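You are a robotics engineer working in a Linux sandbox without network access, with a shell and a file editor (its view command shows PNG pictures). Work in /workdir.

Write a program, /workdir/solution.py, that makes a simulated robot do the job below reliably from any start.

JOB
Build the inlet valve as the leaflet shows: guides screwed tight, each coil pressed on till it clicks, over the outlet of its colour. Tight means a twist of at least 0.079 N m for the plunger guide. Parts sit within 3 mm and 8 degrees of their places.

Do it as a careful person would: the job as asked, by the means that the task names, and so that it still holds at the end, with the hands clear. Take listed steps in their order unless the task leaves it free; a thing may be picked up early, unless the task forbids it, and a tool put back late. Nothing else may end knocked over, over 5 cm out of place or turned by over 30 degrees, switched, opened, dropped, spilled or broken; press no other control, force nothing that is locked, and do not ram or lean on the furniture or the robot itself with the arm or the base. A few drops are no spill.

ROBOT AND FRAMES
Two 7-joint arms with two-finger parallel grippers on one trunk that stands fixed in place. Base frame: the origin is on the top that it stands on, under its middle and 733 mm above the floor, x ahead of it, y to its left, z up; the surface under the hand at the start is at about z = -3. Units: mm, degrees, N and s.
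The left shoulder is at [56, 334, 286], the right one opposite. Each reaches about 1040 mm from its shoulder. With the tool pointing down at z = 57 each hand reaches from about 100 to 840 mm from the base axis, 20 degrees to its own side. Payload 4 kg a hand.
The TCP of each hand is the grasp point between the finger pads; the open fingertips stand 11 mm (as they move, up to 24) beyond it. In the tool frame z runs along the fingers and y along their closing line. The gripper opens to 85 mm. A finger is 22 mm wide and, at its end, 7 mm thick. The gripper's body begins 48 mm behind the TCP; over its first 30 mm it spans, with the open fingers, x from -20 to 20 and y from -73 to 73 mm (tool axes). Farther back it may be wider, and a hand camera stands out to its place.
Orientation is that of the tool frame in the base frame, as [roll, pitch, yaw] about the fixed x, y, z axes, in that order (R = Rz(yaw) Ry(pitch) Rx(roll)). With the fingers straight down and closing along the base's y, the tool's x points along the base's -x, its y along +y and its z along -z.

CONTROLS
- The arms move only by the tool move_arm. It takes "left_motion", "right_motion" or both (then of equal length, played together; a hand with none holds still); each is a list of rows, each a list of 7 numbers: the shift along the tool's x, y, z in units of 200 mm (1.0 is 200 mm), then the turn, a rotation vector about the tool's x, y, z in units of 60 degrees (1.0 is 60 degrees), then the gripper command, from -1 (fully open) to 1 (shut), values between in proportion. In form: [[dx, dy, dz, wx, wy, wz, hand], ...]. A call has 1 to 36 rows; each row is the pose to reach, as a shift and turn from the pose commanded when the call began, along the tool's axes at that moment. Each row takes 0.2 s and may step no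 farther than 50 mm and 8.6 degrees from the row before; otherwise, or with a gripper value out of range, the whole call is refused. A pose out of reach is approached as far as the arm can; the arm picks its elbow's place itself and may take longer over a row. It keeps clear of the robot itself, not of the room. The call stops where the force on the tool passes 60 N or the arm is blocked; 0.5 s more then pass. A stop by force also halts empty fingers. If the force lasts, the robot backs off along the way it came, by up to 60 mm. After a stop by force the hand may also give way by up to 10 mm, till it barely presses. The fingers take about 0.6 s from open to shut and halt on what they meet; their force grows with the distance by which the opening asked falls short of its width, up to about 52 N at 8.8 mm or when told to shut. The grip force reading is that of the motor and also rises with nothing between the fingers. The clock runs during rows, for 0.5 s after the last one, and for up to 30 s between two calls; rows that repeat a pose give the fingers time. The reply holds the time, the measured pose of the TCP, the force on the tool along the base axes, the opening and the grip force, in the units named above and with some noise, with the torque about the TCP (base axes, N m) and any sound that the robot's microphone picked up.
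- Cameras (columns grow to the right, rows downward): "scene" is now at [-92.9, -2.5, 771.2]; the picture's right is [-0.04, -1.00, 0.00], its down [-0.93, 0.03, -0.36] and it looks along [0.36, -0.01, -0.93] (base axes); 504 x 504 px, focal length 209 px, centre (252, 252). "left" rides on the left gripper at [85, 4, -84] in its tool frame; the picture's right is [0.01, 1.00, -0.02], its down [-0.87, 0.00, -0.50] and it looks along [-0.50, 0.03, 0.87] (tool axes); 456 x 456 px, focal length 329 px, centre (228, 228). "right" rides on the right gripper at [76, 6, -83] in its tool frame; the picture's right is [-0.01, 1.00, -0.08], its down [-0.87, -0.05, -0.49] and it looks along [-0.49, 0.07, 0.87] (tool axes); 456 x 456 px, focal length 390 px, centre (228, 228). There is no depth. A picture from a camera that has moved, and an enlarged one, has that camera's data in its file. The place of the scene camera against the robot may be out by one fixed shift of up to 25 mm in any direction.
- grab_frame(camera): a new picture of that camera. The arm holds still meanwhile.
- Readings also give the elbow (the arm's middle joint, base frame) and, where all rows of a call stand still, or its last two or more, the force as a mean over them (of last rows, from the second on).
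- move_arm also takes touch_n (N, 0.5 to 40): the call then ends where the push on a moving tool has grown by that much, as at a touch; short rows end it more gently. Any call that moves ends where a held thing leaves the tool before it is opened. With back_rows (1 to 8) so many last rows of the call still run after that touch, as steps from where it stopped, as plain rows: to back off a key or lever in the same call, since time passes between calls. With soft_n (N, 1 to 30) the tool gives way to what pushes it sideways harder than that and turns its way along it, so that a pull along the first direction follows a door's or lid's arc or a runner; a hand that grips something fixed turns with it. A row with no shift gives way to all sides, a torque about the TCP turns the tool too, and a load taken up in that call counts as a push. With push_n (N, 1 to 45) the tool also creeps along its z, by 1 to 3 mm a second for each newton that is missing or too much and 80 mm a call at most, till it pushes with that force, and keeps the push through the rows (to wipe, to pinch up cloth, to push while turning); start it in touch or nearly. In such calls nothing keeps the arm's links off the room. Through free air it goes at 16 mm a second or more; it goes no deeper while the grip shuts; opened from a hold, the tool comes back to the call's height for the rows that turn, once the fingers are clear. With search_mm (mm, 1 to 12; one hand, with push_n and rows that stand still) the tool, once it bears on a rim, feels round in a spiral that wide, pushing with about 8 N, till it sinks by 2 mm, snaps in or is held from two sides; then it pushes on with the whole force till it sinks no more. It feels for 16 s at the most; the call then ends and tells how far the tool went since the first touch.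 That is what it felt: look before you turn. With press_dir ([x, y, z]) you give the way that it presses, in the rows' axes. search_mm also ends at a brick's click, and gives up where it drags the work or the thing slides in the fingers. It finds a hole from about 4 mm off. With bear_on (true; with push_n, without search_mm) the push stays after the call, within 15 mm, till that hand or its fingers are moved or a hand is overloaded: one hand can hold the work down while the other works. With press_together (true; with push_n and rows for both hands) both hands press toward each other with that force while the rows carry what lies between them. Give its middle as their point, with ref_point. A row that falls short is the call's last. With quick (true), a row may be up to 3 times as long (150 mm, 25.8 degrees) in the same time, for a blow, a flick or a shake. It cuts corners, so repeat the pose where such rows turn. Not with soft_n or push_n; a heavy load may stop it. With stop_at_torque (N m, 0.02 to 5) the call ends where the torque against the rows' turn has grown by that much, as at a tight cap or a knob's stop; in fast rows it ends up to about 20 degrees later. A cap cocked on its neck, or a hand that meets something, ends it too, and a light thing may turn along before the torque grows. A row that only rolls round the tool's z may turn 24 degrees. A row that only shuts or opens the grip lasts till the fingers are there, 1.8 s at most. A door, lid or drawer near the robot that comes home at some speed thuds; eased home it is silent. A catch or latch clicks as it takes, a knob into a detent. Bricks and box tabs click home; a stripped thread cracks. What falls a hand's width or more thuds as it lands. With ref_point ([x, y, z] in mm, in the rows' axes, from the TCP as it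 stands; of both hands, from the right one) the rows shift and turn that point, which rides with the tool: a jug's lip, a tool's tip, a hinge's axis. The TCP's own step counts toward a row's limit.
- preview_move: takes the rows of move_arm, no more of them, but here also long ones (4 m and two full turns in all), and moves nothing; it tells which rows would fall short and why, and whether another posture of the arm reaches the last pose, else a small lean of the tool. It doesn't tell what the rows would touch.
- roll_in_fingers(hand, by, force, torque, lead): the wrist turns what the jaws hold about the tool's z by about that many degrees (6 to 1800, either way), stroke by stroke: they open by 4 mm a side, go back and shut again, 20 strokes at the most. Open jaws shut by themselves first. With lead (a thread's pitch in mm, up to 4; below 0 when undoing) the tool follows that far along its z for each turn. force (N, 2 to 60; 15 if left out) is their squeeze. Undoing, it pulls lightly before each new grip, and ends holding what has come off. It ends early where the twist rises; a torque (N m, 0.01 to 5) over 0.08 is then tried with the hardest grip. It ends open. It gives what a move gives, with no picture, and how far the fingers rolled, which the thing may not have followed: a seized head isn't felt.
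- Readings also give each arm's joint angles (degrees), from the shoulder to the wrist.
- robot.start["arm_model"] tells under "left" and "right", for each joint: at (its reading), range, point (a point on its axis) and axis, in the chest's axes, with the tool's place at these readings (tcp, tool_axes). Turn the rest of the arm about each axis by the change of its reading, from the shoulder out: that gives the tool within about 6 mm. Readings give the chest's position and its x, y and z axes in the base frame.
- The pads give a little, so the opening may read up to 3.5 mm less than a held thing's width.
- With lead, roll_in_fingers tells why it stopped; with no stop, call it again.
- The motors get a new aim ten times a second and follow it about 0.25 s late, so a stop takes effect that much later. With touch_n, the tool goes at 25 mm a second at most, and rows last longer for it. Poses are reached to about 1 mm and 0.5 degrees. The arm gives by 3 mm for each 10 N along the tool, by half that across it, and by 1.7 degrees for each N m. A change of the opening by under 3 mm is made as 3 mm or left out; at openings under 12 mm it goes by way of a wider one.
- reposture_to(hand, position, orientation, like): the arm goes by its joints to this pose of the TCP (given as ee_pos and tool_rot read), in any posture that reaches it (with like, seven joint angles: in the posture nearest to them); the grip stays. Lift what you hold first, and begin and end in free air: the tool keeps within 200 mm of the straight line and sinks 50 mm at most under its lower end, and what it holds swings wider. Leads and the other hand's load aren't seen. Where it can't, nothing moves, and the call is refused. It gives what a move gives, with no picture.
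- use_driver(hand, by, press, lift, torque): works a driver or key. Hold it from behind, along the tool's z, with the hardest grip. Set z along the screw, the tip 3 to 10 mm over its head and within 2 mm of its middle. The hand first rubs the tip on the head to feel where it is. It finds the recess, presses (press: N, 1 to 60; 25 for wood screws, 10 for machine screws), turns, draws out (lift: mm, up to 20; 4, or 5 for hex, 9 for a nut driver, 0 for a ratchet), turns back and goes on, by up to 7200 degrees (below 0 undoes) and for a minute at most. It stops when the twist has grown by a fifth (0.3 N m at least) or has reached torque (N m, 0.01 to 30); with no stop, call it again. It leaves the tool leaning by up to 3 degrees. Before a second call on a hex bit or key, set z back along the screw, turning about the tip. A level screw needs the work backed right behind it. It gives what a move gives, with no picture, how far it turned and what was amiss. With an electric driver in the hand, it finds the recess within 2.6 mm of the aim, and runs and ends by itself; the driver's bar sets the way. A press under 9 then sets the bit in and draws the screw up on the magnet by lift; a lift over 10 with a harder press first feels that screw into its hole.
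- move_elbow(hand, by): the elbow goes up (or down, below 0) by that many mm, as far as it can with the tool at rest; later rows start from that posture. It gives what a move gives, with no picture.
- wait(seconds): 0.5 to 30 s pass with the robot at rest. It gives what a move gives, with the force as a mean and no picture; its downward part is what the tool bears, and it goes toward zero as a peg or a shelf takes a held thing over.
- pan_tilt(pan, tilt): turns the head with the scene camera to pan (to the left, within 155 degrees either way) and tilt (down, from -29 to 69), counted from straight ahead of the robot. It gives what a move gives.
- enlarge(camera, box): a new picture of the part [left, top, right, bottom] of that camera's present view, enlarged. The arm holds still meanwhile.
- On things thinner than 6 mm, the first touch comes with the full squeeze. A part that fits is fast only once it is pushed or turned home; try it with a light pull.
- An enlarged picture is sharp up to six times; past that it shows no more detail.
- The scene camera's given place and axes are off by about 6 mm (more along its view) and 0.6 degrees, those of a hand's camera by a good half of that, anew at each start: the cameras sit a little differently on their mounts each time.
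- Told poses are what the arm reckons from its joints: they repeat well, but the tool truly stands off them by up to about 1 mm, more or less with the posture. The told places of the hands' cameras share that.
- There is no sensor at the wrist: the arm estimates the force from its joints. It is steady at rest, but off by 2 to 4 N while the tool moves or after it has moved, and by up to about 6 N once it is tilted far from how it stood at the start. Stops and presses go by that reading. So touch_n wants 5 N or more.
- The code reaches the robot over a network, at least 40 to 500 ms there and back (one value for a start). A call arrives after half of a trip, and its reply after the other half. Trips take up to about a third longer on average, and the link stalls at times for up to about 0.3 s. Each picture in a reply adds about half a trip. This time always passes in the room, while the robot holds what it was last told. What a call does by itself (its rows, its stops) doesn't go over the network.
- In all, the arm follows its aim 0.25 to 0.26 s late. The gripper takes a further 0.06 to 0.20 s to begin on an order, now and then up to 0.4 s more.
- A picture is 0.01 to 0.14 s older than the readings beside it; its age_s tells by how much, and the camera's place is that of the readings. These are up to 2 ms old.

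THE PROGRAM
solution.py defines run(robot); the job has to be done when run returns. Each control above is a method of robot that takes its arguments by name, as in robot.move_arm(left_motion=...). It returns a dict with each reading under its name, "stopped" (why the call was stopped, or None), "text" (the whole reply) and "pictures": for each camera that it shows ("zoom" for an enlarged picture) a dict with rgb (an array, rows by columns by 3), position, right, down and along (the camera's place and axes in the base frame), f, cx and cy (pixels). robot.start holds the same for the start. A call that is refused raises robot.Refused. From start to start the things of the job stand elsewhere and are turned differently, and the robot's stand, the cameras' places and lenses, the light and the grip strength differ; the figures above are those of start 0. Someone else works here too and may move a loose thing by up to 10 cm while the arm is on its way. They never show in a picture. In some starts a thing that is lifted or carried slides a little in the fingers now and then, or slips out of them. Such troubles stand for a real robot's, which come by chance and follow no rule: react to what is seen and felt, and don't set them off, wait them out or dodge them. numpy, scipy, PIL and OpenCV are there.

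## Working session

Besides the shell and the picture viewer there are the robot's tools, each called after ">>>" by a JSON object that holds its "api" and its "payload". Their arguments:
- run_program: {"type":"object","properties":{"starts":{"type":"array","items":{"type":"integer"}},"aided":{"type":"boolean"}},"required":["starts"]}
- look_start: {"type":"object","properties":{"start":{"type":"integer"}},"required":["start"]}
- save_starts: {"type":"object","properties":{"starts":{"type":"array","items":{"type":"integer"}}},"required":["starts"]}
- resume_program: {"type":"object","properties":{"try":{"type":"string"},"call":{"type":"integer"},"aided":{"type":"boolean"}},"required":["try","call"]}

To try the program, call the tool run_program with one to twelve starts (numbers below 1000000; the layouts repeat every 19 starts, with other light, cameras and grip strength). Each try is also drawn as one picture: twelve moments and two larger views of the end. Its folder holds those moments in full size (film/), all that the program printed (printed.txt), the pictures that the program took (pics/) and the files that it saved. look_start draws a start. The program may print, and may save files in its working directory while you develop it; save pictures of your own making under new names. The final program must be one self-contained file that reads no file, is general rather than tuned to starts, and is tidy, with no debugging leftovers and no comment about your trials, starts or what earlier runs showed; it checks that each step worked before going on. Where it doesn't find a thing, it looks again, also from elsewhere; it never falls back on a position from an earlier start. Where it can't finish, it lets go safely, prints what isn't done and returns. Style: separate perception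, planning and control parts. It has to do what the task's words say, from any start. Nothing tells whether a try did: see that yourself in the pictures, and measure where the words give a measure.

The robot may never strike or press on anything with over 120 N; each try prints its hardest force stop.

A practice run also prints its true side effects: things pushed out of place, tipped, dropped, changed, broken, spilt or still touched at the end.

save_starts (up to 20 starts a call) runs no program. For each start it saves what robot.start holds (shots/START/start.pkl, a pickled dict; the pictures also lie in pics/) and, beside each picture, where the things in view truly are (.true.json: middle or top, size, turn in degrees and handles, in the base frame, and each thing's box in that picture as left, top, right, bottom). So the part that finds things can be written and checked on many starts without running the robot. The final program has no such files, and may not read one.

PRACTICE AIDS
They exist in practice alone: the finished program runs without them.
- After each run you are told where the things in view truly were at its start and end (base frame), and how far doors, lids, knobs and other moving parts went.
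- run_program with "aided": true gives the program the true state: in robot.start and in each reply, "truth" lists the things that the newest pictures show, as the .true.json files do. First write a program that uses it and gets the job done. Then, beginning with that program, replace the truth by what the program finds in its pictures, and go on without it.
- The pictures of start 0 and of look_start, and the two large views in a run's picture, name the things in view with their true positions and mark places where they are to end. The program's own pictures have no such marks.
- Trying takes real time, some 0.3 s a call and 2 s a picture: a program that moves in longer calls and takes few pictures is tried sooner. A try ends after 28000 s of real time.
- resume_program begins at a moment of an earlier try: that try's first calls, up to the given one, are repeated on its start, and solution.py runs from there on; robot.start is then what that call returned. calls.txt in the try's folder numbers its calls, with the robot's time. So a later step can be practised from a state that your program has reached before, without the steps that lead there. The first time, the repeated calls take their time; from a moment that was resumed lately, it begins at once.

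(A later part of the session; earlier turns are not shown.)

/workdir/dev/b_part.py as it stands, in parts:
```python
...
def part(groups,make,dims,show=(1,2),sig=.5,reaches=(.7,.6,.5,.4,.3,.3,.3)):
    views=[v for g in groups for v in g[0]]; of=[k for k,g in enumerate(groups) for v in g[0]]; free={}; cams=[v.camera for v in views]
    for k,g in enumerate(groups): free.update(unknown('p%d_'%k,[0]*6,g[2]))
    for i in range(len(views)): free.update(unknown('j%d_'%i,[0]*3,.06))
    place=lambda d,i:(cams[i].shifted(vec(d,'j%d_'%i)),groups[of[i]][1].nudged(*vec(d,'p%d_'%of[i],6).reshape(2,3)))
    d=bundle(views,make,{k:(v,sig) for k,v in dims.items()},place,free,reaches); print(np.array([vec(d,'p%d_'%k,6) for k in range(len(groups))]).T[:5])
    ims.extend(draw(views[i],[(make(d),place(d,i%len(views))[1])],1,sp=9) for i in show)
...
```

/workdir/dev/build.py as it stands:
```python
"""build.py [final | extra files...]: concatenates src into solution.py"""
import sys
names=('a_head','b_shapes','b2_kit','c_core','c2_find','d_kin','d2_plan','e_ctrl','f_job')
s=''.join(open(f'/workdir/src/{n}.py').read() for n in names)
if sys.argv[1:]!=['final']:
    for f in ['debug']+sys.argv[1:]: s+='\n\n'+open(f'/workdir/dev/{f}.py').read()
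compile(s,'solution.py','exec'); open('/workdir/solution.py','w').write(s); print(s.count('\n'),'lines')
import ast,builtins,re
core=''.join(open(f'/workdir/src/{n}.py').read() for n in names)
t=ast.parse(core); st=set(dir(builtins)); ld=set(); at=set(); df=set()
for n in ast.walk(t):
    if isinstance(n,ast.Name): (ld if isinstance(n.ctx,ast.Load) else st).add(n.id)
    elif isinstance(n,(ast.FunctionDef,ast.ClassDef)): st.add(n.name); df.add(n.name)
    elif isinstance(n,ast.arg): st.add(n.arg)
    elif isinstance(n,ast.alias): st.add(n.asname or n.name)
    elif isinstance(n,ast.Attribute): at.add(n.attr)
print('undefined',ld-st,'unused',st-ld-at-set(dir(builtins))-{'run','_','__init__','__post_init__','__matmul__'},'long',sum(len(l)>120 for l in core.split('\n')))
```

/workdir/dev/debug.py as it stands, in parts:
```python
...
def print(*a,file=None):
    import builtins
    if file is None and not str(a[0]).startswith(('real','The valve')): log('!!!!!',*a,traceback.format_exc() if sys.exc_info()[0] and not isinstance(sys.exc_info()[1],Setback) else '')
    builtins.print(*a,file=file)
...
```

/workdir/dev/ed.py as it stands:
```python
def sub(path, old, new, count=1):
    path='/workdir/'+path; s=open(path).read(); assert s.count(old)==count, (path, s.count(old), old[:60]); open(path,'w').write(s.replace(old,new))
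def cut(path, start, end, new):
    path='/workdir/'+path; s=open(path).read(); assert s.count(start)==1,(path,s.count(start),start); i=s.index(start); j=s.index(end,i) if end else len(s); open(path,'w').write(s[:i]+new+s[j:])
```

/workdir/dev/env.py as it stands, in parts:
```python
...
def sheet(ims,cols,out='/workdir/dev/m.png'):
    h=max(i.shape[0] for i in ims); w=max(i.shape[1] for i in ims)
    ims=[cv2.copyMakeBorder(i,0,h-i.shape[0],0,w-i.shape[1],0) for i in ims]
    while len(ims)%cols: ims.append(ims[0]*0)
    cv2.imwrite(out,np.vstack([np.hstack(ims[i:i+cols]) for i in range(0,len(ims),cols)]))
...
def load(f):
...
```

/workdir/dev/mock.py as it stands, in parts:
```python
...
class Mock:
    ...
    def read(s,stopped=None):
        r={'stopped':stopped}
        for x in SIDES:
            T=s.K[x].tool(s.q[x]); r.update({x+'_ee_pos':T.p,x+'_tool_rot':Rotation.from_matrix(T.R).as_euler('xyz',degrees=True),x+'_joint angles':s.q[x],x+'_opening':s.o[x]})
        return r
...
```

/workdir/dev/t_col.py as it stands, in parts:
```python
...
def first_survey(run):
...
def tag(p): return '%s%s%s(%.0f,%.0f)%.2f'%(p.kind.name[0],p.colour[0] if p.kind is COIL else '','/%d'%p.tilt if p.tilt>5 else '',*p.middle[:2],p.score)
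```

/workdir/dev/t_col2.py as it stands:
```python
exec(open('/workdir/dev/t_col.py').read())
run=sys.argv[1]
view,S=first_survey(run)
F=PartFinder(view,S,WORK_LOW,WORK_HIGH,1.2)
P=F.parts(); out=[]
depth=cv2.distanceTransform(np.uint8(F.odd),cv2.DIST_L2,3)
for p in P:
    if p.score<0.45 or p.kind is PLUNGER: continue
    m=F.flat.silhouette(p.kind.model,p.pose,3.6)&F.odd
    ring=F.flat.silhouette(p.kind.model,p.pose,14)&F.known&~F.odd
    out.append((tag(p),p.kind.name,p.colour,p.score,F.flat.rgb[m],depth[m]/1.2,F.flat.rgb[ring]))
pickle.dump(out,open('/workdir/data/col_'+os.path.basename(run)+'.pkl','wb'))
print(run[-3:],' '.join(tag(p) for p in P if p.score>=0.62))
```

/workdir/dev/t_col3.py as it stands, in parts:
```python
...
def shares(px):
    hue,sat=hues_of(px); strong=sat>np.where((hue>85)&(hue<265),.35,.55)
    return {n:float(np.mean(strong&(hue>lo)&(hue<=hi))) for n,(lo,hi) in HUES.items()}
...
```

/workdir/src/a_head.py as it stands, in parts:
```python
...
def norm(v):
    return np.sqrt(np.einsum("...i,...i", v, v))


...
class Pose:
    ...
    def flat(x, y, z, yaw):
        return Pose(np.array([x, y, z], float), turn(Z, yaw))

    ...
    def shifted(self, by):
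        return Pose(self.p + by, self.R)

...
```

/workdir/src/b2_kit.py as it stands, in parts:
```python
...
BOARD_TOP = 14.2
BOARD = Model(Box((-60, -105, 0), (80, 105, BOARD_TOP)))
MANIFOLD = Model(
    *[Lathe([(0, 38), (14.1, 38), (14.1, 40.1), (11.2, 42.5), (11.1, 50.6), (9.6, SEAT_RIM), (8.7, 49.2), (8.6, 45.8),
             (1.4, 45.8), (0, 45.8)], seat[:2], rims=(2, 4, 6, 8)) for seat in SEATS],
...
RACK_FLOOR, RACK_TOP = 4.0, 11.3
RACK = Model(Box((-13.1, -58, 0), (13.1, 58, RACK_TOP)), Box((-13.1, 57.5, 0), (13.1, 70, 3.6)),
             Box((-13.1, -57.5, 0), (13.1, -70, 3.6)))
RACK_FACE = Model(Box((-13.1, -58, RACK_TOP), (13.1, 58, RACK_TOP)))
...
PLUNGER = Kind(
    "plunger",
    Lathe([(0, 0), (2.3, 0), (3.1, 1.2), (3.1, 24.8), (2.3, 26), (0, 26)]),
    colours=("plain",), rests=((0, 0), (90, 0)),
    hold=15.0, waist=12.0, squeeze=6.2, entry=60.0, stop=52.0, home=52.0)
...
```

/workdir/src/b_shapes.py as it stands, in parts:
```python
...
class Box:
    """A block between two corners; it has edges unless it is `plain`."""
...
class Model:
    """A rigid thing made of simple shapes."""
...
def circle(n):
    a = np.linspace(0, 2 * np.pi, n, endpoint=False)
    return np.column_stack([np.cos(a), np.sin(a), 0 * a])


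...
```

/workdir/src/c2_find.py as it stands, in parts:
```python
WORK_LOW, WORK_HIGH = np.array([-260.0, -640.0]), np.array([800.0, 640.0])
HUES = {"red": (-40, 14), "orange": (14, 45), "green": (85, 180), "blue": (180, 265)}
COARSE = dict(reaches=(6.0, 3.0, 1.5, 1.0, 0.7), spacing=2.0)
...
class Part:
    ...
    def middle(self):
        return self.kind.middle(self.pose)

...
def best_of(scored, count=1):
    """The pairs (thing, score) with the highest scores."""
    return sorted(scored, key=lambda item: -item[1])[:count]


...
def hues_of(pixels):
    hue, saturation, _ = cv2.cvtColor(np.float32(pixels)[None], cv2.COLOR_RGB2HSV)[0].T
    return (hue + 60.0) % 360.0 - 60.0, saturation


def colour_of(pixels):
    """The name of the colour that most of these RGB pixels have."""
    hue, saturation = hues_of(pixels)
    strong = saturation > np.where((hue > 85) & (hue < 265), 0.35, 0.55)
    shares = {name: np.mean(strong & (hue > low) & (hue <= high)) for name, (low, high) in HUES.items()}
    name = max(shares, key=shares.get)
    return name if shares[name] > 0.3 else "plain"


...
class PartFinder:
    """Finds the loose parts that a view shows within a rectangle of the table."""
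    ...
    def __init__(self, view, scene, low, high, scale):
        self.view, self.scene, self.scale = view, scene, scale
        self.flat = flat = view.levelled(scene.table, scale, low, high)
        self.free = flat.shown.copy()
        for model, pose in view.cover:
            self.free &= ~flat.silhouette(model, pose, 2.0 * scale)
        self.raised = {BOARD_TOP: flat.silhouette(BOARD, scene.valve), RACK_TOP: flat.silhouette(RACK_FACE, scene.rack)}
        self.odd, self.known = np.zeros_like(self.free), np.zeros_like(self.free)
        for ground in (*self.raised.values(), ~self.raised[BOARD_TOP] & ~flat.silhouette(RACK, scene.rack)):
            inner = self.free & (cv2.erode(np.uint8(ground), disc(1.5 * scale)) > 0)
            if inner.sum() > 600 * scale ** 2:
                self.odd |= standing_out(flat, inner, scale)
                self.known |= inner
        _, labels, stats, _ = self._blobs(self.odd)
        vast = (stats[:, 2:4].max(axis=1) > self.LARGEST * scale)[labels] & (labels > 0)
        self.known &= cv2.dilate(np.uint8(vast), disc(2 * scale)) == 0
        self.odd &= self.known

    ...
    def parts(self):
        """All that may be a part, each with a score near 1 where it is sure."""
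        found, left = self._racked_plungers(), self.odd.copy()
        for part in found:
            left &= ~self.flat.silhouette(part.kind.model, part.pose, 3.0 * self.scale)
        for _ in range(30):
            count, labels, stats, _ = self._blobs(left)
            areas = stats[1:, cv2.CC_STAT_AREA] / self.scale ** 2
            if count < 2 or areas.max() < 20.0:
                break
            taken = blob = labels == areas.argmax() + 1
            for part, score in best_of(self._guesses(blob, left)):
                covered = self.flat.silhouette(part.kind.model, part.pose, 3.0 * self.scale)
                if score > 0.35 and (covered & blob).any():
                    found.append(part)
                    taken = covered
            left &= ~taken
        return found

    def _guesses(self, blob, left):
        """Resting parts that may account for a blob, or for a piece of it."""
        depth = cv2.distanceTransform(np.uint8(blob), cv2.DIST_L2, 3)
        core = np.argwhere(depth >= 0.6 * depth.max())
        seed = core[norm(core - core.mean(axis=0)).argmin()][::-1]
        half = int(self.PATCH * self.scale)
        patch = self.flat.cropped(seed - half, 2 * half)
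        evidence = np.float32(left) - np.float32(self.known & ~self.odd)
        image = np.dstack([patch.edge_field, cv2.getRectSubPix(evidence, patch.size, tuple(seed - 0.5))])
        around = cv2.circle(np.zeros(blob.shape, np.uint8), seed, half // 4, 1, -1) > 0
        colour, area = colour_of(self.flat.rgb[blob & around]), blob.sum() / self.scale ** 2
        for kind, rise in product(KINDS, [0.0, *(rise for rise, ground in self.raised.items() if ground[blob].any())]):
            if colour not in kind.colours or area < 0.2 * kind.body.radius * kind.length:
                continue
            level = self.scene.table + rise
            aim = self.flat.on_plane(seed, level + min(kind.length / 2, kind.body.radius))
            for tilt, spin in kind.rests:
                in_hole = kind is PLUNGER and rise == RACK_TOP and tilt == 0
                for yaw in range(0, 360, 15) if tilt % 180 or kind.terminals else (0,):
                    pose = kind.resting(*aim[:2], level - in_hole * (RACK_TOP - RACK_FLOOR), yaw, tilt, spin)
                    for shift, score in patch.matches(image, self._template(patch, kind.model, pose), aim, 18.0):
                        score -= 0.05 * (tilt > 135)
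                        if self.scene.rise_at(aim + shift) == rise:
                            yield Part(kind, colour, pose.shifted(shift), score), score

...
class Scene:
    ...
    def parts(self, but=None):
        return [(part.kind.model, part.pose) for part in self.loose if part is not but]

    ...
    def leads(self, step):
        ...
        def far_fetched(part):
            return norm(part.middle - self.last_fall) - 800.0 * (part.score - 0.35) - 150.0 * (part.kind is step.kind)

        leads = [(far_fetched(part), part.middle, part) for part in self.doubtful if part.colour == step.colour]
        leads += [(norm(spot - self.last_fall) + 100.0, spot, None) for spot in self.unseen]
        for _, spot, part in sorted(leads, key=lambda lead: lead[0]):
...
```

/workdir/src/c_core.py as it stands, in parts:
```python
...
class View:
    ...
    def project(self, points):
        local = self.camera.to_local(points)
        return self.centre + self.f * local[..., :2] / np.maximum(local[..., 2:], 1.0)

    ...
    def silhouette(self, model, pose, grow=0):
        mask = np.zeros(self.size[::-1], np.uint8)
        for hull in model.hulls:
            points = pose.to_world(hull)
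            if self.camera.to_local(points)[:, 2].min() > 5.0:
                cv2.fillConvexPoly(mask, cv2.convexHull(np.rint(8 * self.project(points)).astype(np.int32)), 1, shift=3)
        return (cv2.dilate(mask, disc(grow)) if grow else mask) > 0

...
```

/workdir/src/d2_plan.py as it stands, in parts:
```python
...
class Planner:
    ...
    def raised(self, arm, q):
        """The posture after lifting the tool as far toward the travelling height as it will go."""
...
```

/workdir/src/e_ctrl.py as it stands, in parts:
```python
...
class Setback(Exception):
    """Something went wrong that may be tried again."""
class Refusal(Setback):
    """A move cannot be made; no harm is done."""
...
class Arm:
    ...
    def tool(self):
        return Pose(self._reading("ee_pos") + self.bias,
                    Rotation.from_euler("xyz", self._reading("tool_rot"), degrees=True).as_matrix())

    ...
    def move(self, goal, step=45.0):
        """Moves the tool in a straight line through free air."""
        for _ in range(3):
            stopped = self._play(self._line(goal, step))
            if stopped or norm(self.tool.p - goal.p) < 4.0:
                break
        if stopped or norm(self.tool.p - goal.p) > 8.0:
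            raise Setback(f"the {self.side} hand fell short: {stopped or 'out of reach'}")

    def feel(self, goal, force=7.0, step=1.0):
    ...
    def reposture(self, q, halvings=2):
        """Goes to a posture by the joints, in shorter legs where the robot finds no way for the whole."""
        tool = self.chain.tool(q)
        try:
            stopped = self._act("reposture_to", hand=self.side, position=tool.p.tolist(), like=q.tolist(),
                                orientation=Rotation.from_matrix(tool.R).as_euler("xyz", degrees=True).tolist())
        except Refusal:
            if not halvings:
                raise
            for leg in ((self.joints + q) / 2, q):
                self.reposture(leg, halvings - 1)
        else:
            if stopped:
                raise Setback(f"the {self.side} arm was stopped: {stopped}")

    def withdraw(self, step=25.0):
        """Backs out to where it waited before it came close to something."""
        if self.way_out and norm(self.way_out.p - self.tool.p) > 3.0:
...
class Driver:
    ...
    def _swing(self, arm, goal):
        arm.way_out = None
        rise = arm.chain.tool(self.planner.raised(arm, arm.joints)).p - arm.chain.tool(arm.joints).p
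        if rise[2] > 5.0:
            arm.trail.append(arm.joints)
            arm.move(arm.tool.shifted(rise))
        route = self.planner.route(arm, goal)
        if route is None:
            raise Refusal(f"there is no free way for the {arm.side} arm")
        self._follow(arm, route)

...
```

```bash
cd /workdir && cat > dev/t_col4.py <<'EOF'
exec(open('/workdir/dev/env.py').read())
import collections
D=[(f[-7:-4],*x) for f in sorted(glob.glob('/workdir/data/col_*.pkl')) for x in pickle.load(open(f,'rb')) if x[3]>=0.75]
for cool,warm,border,g0 in [(.35,.55,14,85),(.3,.55,16,85),(.28,.5,16,80),(.25,.5,17,75)]:
    H={"red":(-40,border),"orange":(border,45),"green":(g0,180),"blue":(180,265)}
    R=collections.defaultdict(list)
    for n,t,k,c,s,px,d,ring in D:
        hue,sat=hues_of(px[d>=min(2.0,0.6*d.max())]); strong=sat>np.where((hue>g0)&(hue<265),cool,warm)
        b={n:float(np.mean(strong&(hue>lo)&(hue<=hi))) for n,(lo,hi) in H.items()}
        R[c].append((b.get(c,1),max(v for m,v in b.items() if m!=c)))
    print(cool,warm,border,g0,{k:(round(min(x[0] for x in v),2),round(max(x[1] for x in v),2)) for k,v in R.items()})
EOF
python3 dev/t_col4.py
```

```text
0.35 0.55 14 85 {'red': (0.82, 0.17), 'blue': (0.74, 0.01), 'plain': (1, 0.1), 'green': (0.72, 0.04), 'orange': (0.68, 0.01)}
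0.3 0.55 16 85 {'red': (0.88, 0.08), 'blue': (0.8, 0.01), 'plain': (1, 0.09), 'green': (0.72, 0.04), 'orange': (0.67, 0.04)}
0.28 0.5 16 80 {'red': (0.88, 0.11), 'blue': (0.81, 0.01), 'plain': (1, 0.12), 'green': (0.79, 0.07), 'orange': (0.68, 0.04)}
0.25 0.5 17 75 {'red': (0.89, 0.1), 'blue': (0.83, 0.01), 'plain': (1, 0.12), 'green': (0.83, 0.07), 'orange': (0.66, 0.06)}
```

```bash
cd /workdir && sed -n '/^class Planner/,$p' src/d2_plan.py; awk '$2>1750 && $2<2000 {printf "%s %s %s | ", $1,$2,substr($4,1,6)}' runs/052_start237/calls.txt
```

```text
class Planner:
    """Chooses among options and finds ways between postures that keep clear of everything."""
    SWIVELS = np.array([0.0, 25.0, -25.0, 50.0, -50.0, 80.0, -80.0])
    TRAVEL_HEIGHT, FAR = 230.0, 40.0

    def __init__(self, scene, arms):
        self.scene, self.arms = scene, arms
        self.failed = []

    def other(self, arm):
        return self.arms[arm is self.arms[0]]

    def gaps(self, points, room, things):
        """The least gap between each set of points and the things, after the room that the points need."""
        room = np.broadcast_to(room, points.shape[:-1])
        gaps = np.where(points[..., 2] - room > self.scene.table + 0.5, self.FAR, 0.0)
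        extent = Box(points.reshape(-1, 3).min(axis=0), points.reshape(-1, 3).max(axis=0))
        for model, pose in things:
            if extent.distance(pose.to_world(model.middle)) < model.radius + room.max() + self.FAR:
                local = pose.to_local(points)
                near = model.bounds.distance(local) - room < self.FAR
                if near.any():
                    gaps[near] = np.minimum(gaps[near], model.distance(local[near]) - room[near])
        return gaps.min(axis=-1)

    def link_gaps(self, arm, q, things):
        points, _, tcp, tool = arm.chain.forward(q)
        ends = (arm.chain.shoulder + points[:, 3]) / 2, points[:, 3], points[:, 5], tcp - 175.0 * tool[..., 2]
        line = np.concatenate([np.linspace(a, b, 7, axis=1) for a, b in zip(ends, ends[1:])], axis=1)
        return self.gaps(line, np.repeat(arm.chain.RADII, 7), things)

    def clearance(self, arm, q):
        """The gap that the whole arm, with what it holds, keeps in each of these postures."""
        things = self.scene.things() + self.other(arm).bulk() + [(arm.chain.pedestal, ORIGIN)]
        points, room = hand_points(*[round(arm.opening)] * 2)
        points, room = points[::3], room[::3]
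        if arm.held:
            load = arm.held.grip.to_world(arm.held.part.kind.model.bounds.corners)
            points, room = np.vstack([points, load]), np.append(room, np.zeros(len(load)))
        _, _, tcp, tool = arm.chain.forward(q)
        hand = tcp[:, None] + points @ tool.transpose(0, 2, 1)
        over_table = hand[..., 2].min(axis=1) - self.scene.table - 30.0
        return np.min([self.gaps(hand, room, things), self.link_gaps(arm, q, things), over_table], axis=0)

    def is_clear(self, arm, q, least):
        return self.clearance(arm, q).min() >= least

    def plans(self, options, arms, but=None, beside=None, least=1.0):
        """Yields workable plans, the better ones first and those that may brush a loose part last.

        `but` is the part to be gripped, and `beside` the other arm's bulk where that arm is not parked.
        """
        options, ready = sorted(options, key=lambda option: option.cost), []
        things = self.scene.fixtures() + (beside or []) + [(arm.chain.pedestal, ORIGIN) for arm in self.arms]
        if but and but.kind.terminals:
            things.append((Model(*but.kind.terminals), but.pose))
        for first in range(0, len(options), 48):
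            batch = options[first:first + 48]
            free = [(option, min(gap, self._hand_gap(option, self.scene.parts(but))))
                    for option in batch if (gap := self._hand_gap(option, things)) >= least]
            for arm in arms:
                parked = [] if beside else self.other(arm).bulk(self.other(arm).parking)
                usable = [(option, gap) for option, gap in free if self._hand_gap(option, parked) >= 5.0]
                ready += self._postures(arm, *zip(*usable), things + parked) if usable else []
            ready.sort(key=lambda plan: plan.cost)
            while ready and (first + 48 >= len(options) or ready[0].cost < batch[-1].cost + 2.5):
                yield ready.pop(0)

    def best(self, options, arms, **details):
        return next(self.plans(options, arms, **details), None)

    def in_the_way(self, plan, part):
        """The other loose parts that the hand may brush as it grips a part."""
        return [other for other in self.scene.loose
                if other is not part and self._hand_gap(plan.option, [(other.kind.model, other.pose)]) < 1.0]

    def _hand_gap(self, option, things):
        points, room = hand_points(round(option.closed), round(option.opening))
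        shares = np.array([0.0, 0.15, 0.5, 1.0][:4 if option.back.any() else 1])
        swept = option.tool.to_world(points) + shares[:, None, None] * option.back
        return self.gaps(swept, room, things).min()

    def _postures(self, arm, options, gaps, things):
        """For each option that the arm can take, the plan with its best posture."""
        index, swivel = (a.ravel() for a in np.meshgrid(range(len(options)), self.SWIVELS))
        p, R, back = (np.array(a)[index] for a in zip(*((o.tool.p, o.tool.R, o.back) for o in options)))
        q, works = arm.chain.solve(p, R, swivel)
        margin, room = np.inf, np.inf
        for share in (0.0, 0.5, 1.0):
            q, reached = arm.chain.follow(q, p + share * back, R)
            works, margin = works & reached, np.minimum(margin, arm.chain.margin(q))
            room = np.minimum(room, self.link_gaps(arm, q, things))
        cost = np.array([option.cost + self._failures(arm, option) + 0.6 * max(6.0 - gap, 0.0) + 15.0 * (gap < 1.0)
                         for option, gap in zip(options, gaps)])
        cost = (cost[index] + (swivel / 40.0) ** 2 + np.maximum(20.0 - margin, 0.0) / 8.0 + (self.FAR - room) / 15.0
                + np.abs(q - arm.joints).max(axis=1) / 150.0)
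        best = {index[i]: i for i in np.argsort(-cost) if works[i] and margin[i] > 4.0 and room[i] > 8.0}
        return [Plan(arm, options[k], q[i], cost[i]) for k, i in best.items()]

    def _failures(self, arm, option):
        return sum(4.0 for plan in self.failed if plan.arm is arm
                   and norm(plan.option.tool.p - option.tool.p) < 15.0 and plan.option.tool.turn_to(option.tool) < 20.0)

    def trace(self, arm, q, start, goal):
        """The postures on a straight line of the tool, for as long as the arm can follow it."""
        postures = [q]
        for share in np.linspace(0, 1, 2 + int(max(norm(goal.p - start.p) / 25.0, start.turn_to(goal) / 8.0)))[1:]:
            pose = start.toward(goal, share)
            q, reached = arm.chain.follow(postures[-1][None], pose.p, pose.R, 3)
            if not reached[0] or arm.chain.margin(q)[0] < 3.0:
                break
            postures.append(q[0])
        return np.array(postures)

    def arrival(self, plan):
        return self.trace(plan.arm, plan.joints, plan.option.waiting, plan.option.tool)[-1]

    def can_go_straight(self, plan):
        arm, goal = plan.arm, plan.option.waiting
        postures = self.trace(arm, arm.joints, arm.tool, goal)
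        end = arm.chain.tool(postures[-1])
        return (norm(end.p - goal.p) < 2.0 and end.turn_to(goal) < 1.0
                and np.abs(postures[-1] - plan.joints).max() < 45.0 and self.is_clear(arm, postures[1:], 5.0))

    def low_route(self, plan):
        """Postures by which the arm can swing right to a plan's waiting pose with room to spare, or none."""
        ends = plan.arm, plan.arm.joints, plan.joints
        return [] if self._tightness(*ends) else self._legs(*ends)

    def raised(self, arm, q):
        """The posture after lifting the tool as far toward the travelling height as it will go."""
        tool, ends = arm.chain.tool(q), [q]
        rise = self.TRAVEL_HEIGHT - tool.p[2]
        for aside in [ORIGIN.p, *(0.7 * circle(8))] if rise > 5.0 else []:
            postures = self.trace(arm, q, tool, tool.shifted(rise * (Z + aside)))
            if len(postures) > 1 and self.is_clear(arm, postures[1:], 3.0):
                ends.append(postures[-1])
                is_high = arm.chain.tool(ends[-1]).p[2] > self.TRAVEL_HEIGHT - 30.0
                if is_high and self.is_clear(arm, postures[-1:], 15.0):
                    return ends[-1]
        return max(ends, key=lambda end: arm.chain.tool(end).p[2])

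    def route(self, arm, goal):
        """Postures through which the arm can go by its joints to the goal, or None."""
        nodes = np.array([arm.joints, goal, *arm.trail, *self._hubs(arm, goal)])
        cost, checked = np.abs(nodes[:, None] - nodes).max(axis=2) + 15.0, set()
        while True:
            _, before = dijkstra(cost, indices=0, return_predecessors=True)
            if before[1] < 0:
                return None
            path = [1]
            while path[0]:
                path.insert(0, before[path[0]])
            swings = list(zip(path, path[1:]))
            if checked.issuperset(swings):
                return [q for a, b in swings for q in self._legs(arm, nodes[a], nodes[b])]
            a, b = next(ends for ends in reversed(swings) if ends not in checked)
            cost[a, b] = cost[b, a] = cost[a, b] + self._tightness(arm, nodes[a], nodes[b])
            checked |= {(a, b), (b, a)}

    def _hubs(self, arm, goal):
        """High postures around the arm's base, with the hand rolled as it is at either end of the way."""
        for heading, (radius, height) in product(range(-150, 151, 30), ((210, 400), (400, 380))):
            q = arm.chain.hanging(heading, radius, height)
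            for roll in {arm.joints[6], goal[6]}:
                if self.is_clear(arm, np.append(q[:6], roll)[None], 20.0):
                    yield np.append(q[:6], roll)

    def _tightness(self, arm, a, b):
        """What a swing costs for passing close to things: nothing, much, or infinitely much."""
        gaps = self.clearance(arm, np.linspace(a, b, 3 + int(np.abs(b - a).max() / 4.0)))
        edge = 1 + len(gaps) // 6
        if gaps.min() >= 3.0 and gaps[edge:-edge].min() >= 12.0:
            return 0.0
        return 1000.0 if gaps.min() >= min(5.0, gaps[0] - 1.0, gaps[-1] - 1.0) else np.inf

    def _legs(self, arm, a, b):
        """A swing cut into legs on which the tool stays near the straight line."""
        tcp = arm.chain.forward(np.linspace(a, b, 9))[2]
        if Rod(tcp[0], tcp[-1] + 0.1).distance(tcp).max() < 120.0 and tcp[:, 2].min() > tcp[::8, 2].min() - 30.0:
            return [b]
        return self._legs(arm, a, (a + b) / 2) + self._legs(arm, (a + b) / 2, b)
737 1750.1 grab_f | 738 1753.5 previe | 739 1757.2 move_a | 740 1757.7 grab_f | 741 1764.4 previe | 742 1767.8 move_a | 743 1768.4 enlarg | 744 1769.5 previe | 745 1771.5 move_a | 746 1771.9 enlarg | 747 1773.0 previe | 748 1776.3 move_a | 749 1776.7 grab_f | 750 1778.4 previe | 751 1779.8 move_a | 752 1780.3 grab_f | 753 1782.9 previe | 754 1786.3 move_a | 755 1786.7 grab_f | 756 1788.9 move_a | 757 1793.2 repost | 758 1797.3 repost | 759 1802.6 repost | 760 1807.1 repost | 761 1810.7 repost | 762 1811.2 previe | 763 1812.8 move_a | 764 1813.3 enlarg | 765 1818.9 previe | 766 1820.6 move_a | 767 1821.0 grab_f | 768 1821.9 enlarg | 769 1824.3 move_a | 770 1825.5 move_a | 771 1826.6 move_a | 772 1830.7 previe | 773 1832.0 move_a | 774 1832.6 grab_f | 775 1833.4 enlarg | 776 1835.6 move_a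 | 777 1836.9 move_a | 778 1838.0 move_a | 779 1842.2 previe | 780 1843.5 move_a | 781 1844.0 grab_f | 782 1844.7 enlarg | 783 1847.4 move_a | 784 1851.5 repost | 785 1854.6 repost | 786 1858.0 repost | 787 1863.2 repost | 788 1863.8 previe | 789 1866.7 move_a | 790 1867.2 enlarg | 791 1875.9 move_a | 792 1878.1 repost | 793 1878.5 previe | 794 1880.4 move_a | 795 1880.9 enlarg | 796 1886.4 move_a | 797 1889.2 repost | 798 1889.8 grab_f | 799 1890.5 enlarg | 800 1891.2 enlarg | 801 1892.0 enlarg | 802 1892.6 enlarg | 803 1893.2 enlarg | 804 1893.9 enlarg | 805 1894.6 enlarg | 806 1895.3 enlarg | 807 1896.0 enlarg | 808 1896.6 enlarg | 809 1897.3 enlarg | 810 1898.0 enlarg | 811 1911.5 repost | 812 1916.2 repost | 813 1916.7 previe | 814 1917.9 move_a | 815 1918.4 enlarg | 816 1921.5 previe | 817 1922.7 move_a | 818 1923.2 enlarg | 819 1925.5 previe | 820 1926.7 move_a | 821 1927.2 enlarg | 822 1929.6 previe | 823 1932.7 move_a | 824 1933.2 enlarg | 825 1934.7 previe | 826 1938.4 move_a | 827 1938.9 enlarg | 828 1949.9 previe | 829 1951.2 move_a | 830 1951.7 grab_f | 831 1954.2 enlarg | 832 1955.4 previe | 833 1958.7 move_a | 834 1959.2 grab_f | 835 1962.7 move_a | 836 1967.9 repost | 837 1972.8 repost | 838 1973.3 grab_f | 839 1974.0 enlarg | 840 1974.7 enlarg | 841 1975.5 enlarg | 842 1976.2 enlarg | 843 1976.9 enlarg | 844 1977.6 enlarg | 845 1978.3 enlarg | 846 1979.0 enlarg | 847 1979.8 enlarg | 848 1980.6 enlarg | 849 1981.4 enlarg | 850 1982.1 enlarg | 851 1994.7 repost | 852 1999.7 repost | 
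```

```bash
cd /workdir && python3 - <<'EOF'
exec(open('/workdir/dev/ed.py').read())
sub('src/c2_find.py','''HUES = {"red": (-40, 14), "orange": (14, 45), "green": (85, 180), "blue": (180, 265)}''',
'''HUES = {"red": (-40, 16), "orange": (16, 45), "green": (80, 180), "blue": (180, 265)}''')
sub('src/c2_find.py','''    strong = saturation > np.where((hue > 85) & (hue < 265), 0.35, 0.55)
''','''    strong = saturation > np.where(hue > HUES["green"][0], 0.28, 0.5)
''')
sub('src/c2_find.py','''    return name if shares[name] > 0.3 else "plain"''','''    return name if shares[name] > 0.35 else "plain"''')
sub('src/c2_find.py','''        around = cv2.circle(np.zeros(blob.shape, np.uint8), seed, half // 4, 1, -1) > 0
        colour, area = colour_of(self.flat.rgb[blob & around]), blob.sum() / self.scale ** 2
''','''        around = cv2.circle(np.zeros(blob.shape, np.uint8), seed, half // 4, 1, -1) > 0
        inner = depth >= min(2.0 * self.scale, 0.6 * depth.max())       # a blob's fringe has the ground's colour
        colour, area = colour_of(self.flat.rgb[inner & around]), blob.sum() / self.scale ** 2
''')
sub('src/c2_find.py','''            return norm(part.middle - self.last_fall) - 800.0 * (part.score - 0.35) - 150.0 * (part.kind is step.kind)

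        leads = [(far_fetched(part), part.middle, part) for part in self.doubtful if part.colour == step.colour]
''','''            return (norm(part.middle - self.last_fall) - 800.0 * (part.score - 0.35)
                    - 150.0 * (part.kind is step.kind) + 250.0 * (part.colour != step.colour))

        leads = [(far_fetched(part), part.middle, part) for part in self.doubtful
                 if part.colour == step.colour or part.kind is not PLUNGER]
''')
sub('src/e_ctrl.py','''        if stopped or norm(self.tool.p - goal.p) > 8.0:
            raise Setback(f"the {self.side} hand fell short: {stopped or 'out of reach'}")
''','''        if stopped:
            raise Setback(f"the {self.side} hand was stopped: {stopped}")
        if norm(self.tool.p - goal.p) > 8.0:
            raise Refusal(f"the {self.side} hand cannot reach its goal")
''')
sub('src/e_ctrl.py','''            arm.trail.append(arm.joints)
            arm.move(arm.tool.shifted(rise))
''','''            arm.trail.append(arm.joints)
            with suppress(Refusal):
                arm.move(arm.tool.shifted(rise))
''')
EOF
mkdir -p data/colold && cp data/col_*.pkl data/colold/
ls -d /workdir/runs/043_* /workdir/runs/046_* /workdir/runs/048_* /workdir/runs/052_* | grep -v 235 | OMP_NUM_THREADS=1 timeout 570 xargs -n1 -P2 python3 dev/t_col2.py > dev/col_after.txt; python3 - <<'EOF'
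A={l.split()[0]:l.split()[1:] for l in open('/workdir/dev/col_before.txt')}
B={l.split()[0]:l.split()[1:] for l in open('/workdir/dev/col_after.txt')}
print(len(A),len(B))
for k in sorted(B):
    a,b=set(A[k]),set(B[k])
    if a!=b: print(k,'gone',sorted(a-b),'new',sorted(b-a))
EOF
```

```text
43 43
206 gone ['d(263,104)0.74'] new []
237 gone [] new ['d(440,357)1.07', 'd(491,216)1.01']
```

```bash
cd /workdir && grep ^206 dev/col_before.txt && cat > dev/t_col1.py <<'EOF'
exec(open('/workdir/dev/t_col.py').read())
view,S=first_survey('/workdir/runs/043_start206')
F=PartFinder(view,S,WORK_LOW,WORK_HIGH,1.2)
print(S.valve.p,[tag(p) for p in F.parts() if norm(p.middle[:2]-(263,104))<40])
ims=[];ms=[]
for p in [(263,104)]:
    c=np.int32(F.flat.project(np.array([*p,3.])))
    sl=np.s_[c[1]-60:c[1]+60,c[0]-60:c[0]+60]
    ims.append(cv2.resize(np.uint8(F.flat.rgb[sl][...,::-1]),None,fx=3,fy=3,interpolation=cv2.INTER_NEAREST))
    ms.append(cv2.resize(np.uint8(F.flat.rgb[sl][...,::-1]*F.odd[sl][...,None]),None,fx=3,fy=3,interpolation=cv2.INTER_NEAREST))
sheet(ims+ms,2)
EOF
python3 dev/t_col1.py
```

```text
206 p(324,226)0.80 p(316,315)0.83 p(320,271)0.76 cb(527,-8)0.92 g/103(459,226)0.85 g/103(358,287)0.81 g/103(295,162)0.91 cg(107,-239)1.02 cr(235,-134)0.99 s(457,2)1.01 p(-40,46)0.64 d(384,358)1.11 d(458,-49)1.10 p(-30,52)0.63 p(-48,37)0.64 d(263,104)0.74
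[341.51  36.76  -4.  ] ['s/75(267,99)0.46']
```

View /workdir/dev/m.png

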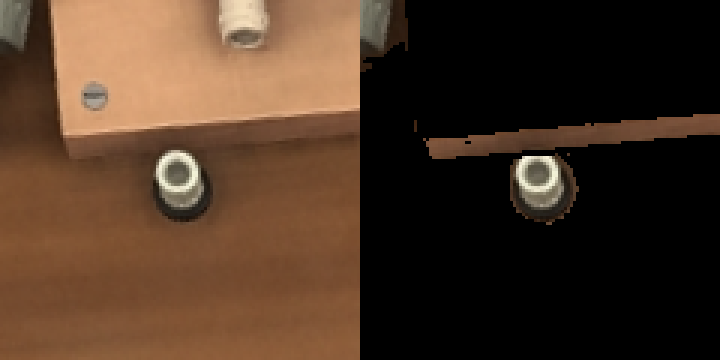

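```bash
cd /workdir && python3 - <<'EOF'
exec(open('/workdir/dev/ed.py').read())
sub('src/b2_kit.py','''BOARD = Model(Box((-60, -105, 0), (80, 105, BOARD_TOP)))
''','''BOARD = Model(Box((-60, -105, 0), (80, 105, BOARD_TOP)))
BOARD_FACE = Model(Box((-60, -105, BOARD_TOP), (80, 105, BOARD_TOP)))
''')
sub('src/c2_find.py','''        self.raised = {BOARD_TOP: flat.silhouette(BOARD, scene.valve), RACK_TOP: flat.silhouette(RACK_FACE, scene.rack)}
        self.odd, self.known = np.zeros_like(self.free), np.zeros_like(self.free)
        for ground in (*self.raised.values(), ~self.raised[BOARD_TOP] & ~flat.silhouette(RACK, scene.rack)):
''','''        self.raised = {BOARD_TOP: flat.silhouette(BOARD_FACE, scene.valve),
                       RACK_TOP: flat.silhouette(RACK_FACE, scene.rack)}
        table = ~flat.silhouette(BOARD, scene.valve) & ~flat.silhouette(RACK, scene.rack)
        self.odd, self.known = np.zeros_like(self.free), np.zeros_like(self.free)
        for ground in (*self.raised.values(), table):
''')
sub('src/c2_find.py','''            for part, score in best_of(self._guesses(blob, left)):
''','''            for part, score in best_of(self._explanations(blob, left)):
''')
sub('src/c2_find.py','''    def _guesses(self, blob, left):
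        """Resting parts that may account for a blob, or for a piece of it."""
        depth = cv2.distanceTransform(np.uint8(blob), cv2.DIST_L2, 3)
        core = np.argwhere(depth >= 0.6 * depth.max())
        seed = core[norm(core - core.mean(axis=0)).argmin()][::-1]
        half = int(self.PATCH * self.scale)
''','''    def _colour(self, mask):
        """The colour within a mask, without its fringe, which has that of the ground."""
        depth = cv2.distanceTransform(np.uint8(mask), cv2.DIST_L2, 3)
        return colour_of(self.flat.rgb[depth >= min(2.0 * self.scale, 0.6 * depth.max())])

    def _explanations(self, blob, left):
        """What best accounts for a blob: going by the colour at its core, and by the colour under that guess."""
        depth = cv2.distanceTransform(np.uint8(blob), cv2.DIST_L2, 3)
        core = np.argwhere(depth >= 0.6 * depth.max())
        seed = core[norm(core - core.mean(axis=0)).argmin()][::-1]
        region, tried = blob & (cv2.circle(np.zeros(blob.shape, np.uint8), seed, int(15 * self.scale), 1, -1) > 0), []
        while region.any() and (colour := self._colour(region)) not in tried:
            tried.append(colour)
            for part, score in best_of(self._guesses(blob, left, seed, colour)):
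                region = left & self.flat.silhouette(part.kind.model, part.pose)
                yield part, score

    def _guesses(self, blob, left, seed, colour):
        """Resting parts of a colour that may account for a blob, or for its piece around a pixel."""
        half, area = int(self.PATCH * self.scale), blob.sum() / self.scale ** 2
''')
sub('src/c2_find.py','''        around = cv2.circle(np.zeros(blob.shape, np.uint8), seed, half // 4, 1, -1) > 0
        inner = depth >= min(2.0 * self.scale, 0.6 * depth.max())       # a blob's fringe has the ground's colour
        colour, area = colour_of(self.flat.rgb[inner & around]), blob.sum() / self.scale ** 2
''','')
EOF
cat > dev/cmpcol.py <<'EOF'
import re
def rd(f): return {l.split()[0]:{t.rsplit(')',1)[0]+')':float(t.rsplit(')',1)[1]) for t in l.split()[1:]} for l in open(f)}
A,B=rd('/workdir/dev/col_before.txt'),rd('/workdir/dev/col_after.txt')
print(len(A),len(B))
for k in sorted(B):
    a,b=A[k],B[k]
    gone={t:a[t] for t in a if t not in b}; new={t:b[t] for t in b if t not in a}; ch={t:(a[t],b[t]) for t in a if t in b and abs(a[t]-b[t])>0.04}
    if gone or new or ch: print(k,'gone',gone,'new',new,'changed',ch)
EOF
ls -d /workdir/runs/043_* /workdir/runs/046_* /workdir/runs/048_* /workdir/runs/052_* | grep -v 235 | OMP_NUM_THREADS=1 timeout 570 xargs -n1 -P2 python3 dev/t_col2.py > dev/col_after.txt; python3 dev/cmpcol.py
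```

```text
43 43
206 gone {} new {} changed {'d(263,104)': (0.74, 1.01)}
234 gone {'g/103(92,43)': 0.66} new {'g/103(91,43)': 0.69} changed {}
237 gone {} new {'d(440,357)': 1.07, 'd(491,216)': 1.01} changed {}
239 gone {} new {} changed {'d(175,73)': (0.94, 1.0)}
```

```bash
cd /workdir && python3 dev/build.py final && cp solution.py old/final_053.py && rm -rf old/src_053 && cp -r src old/src_053 && python3 -c "import ast;ast.parse(open('solution.py').read())"
```

```text
2403 lines
undefined {'setback', 'refusal'} unused set() long 0
```

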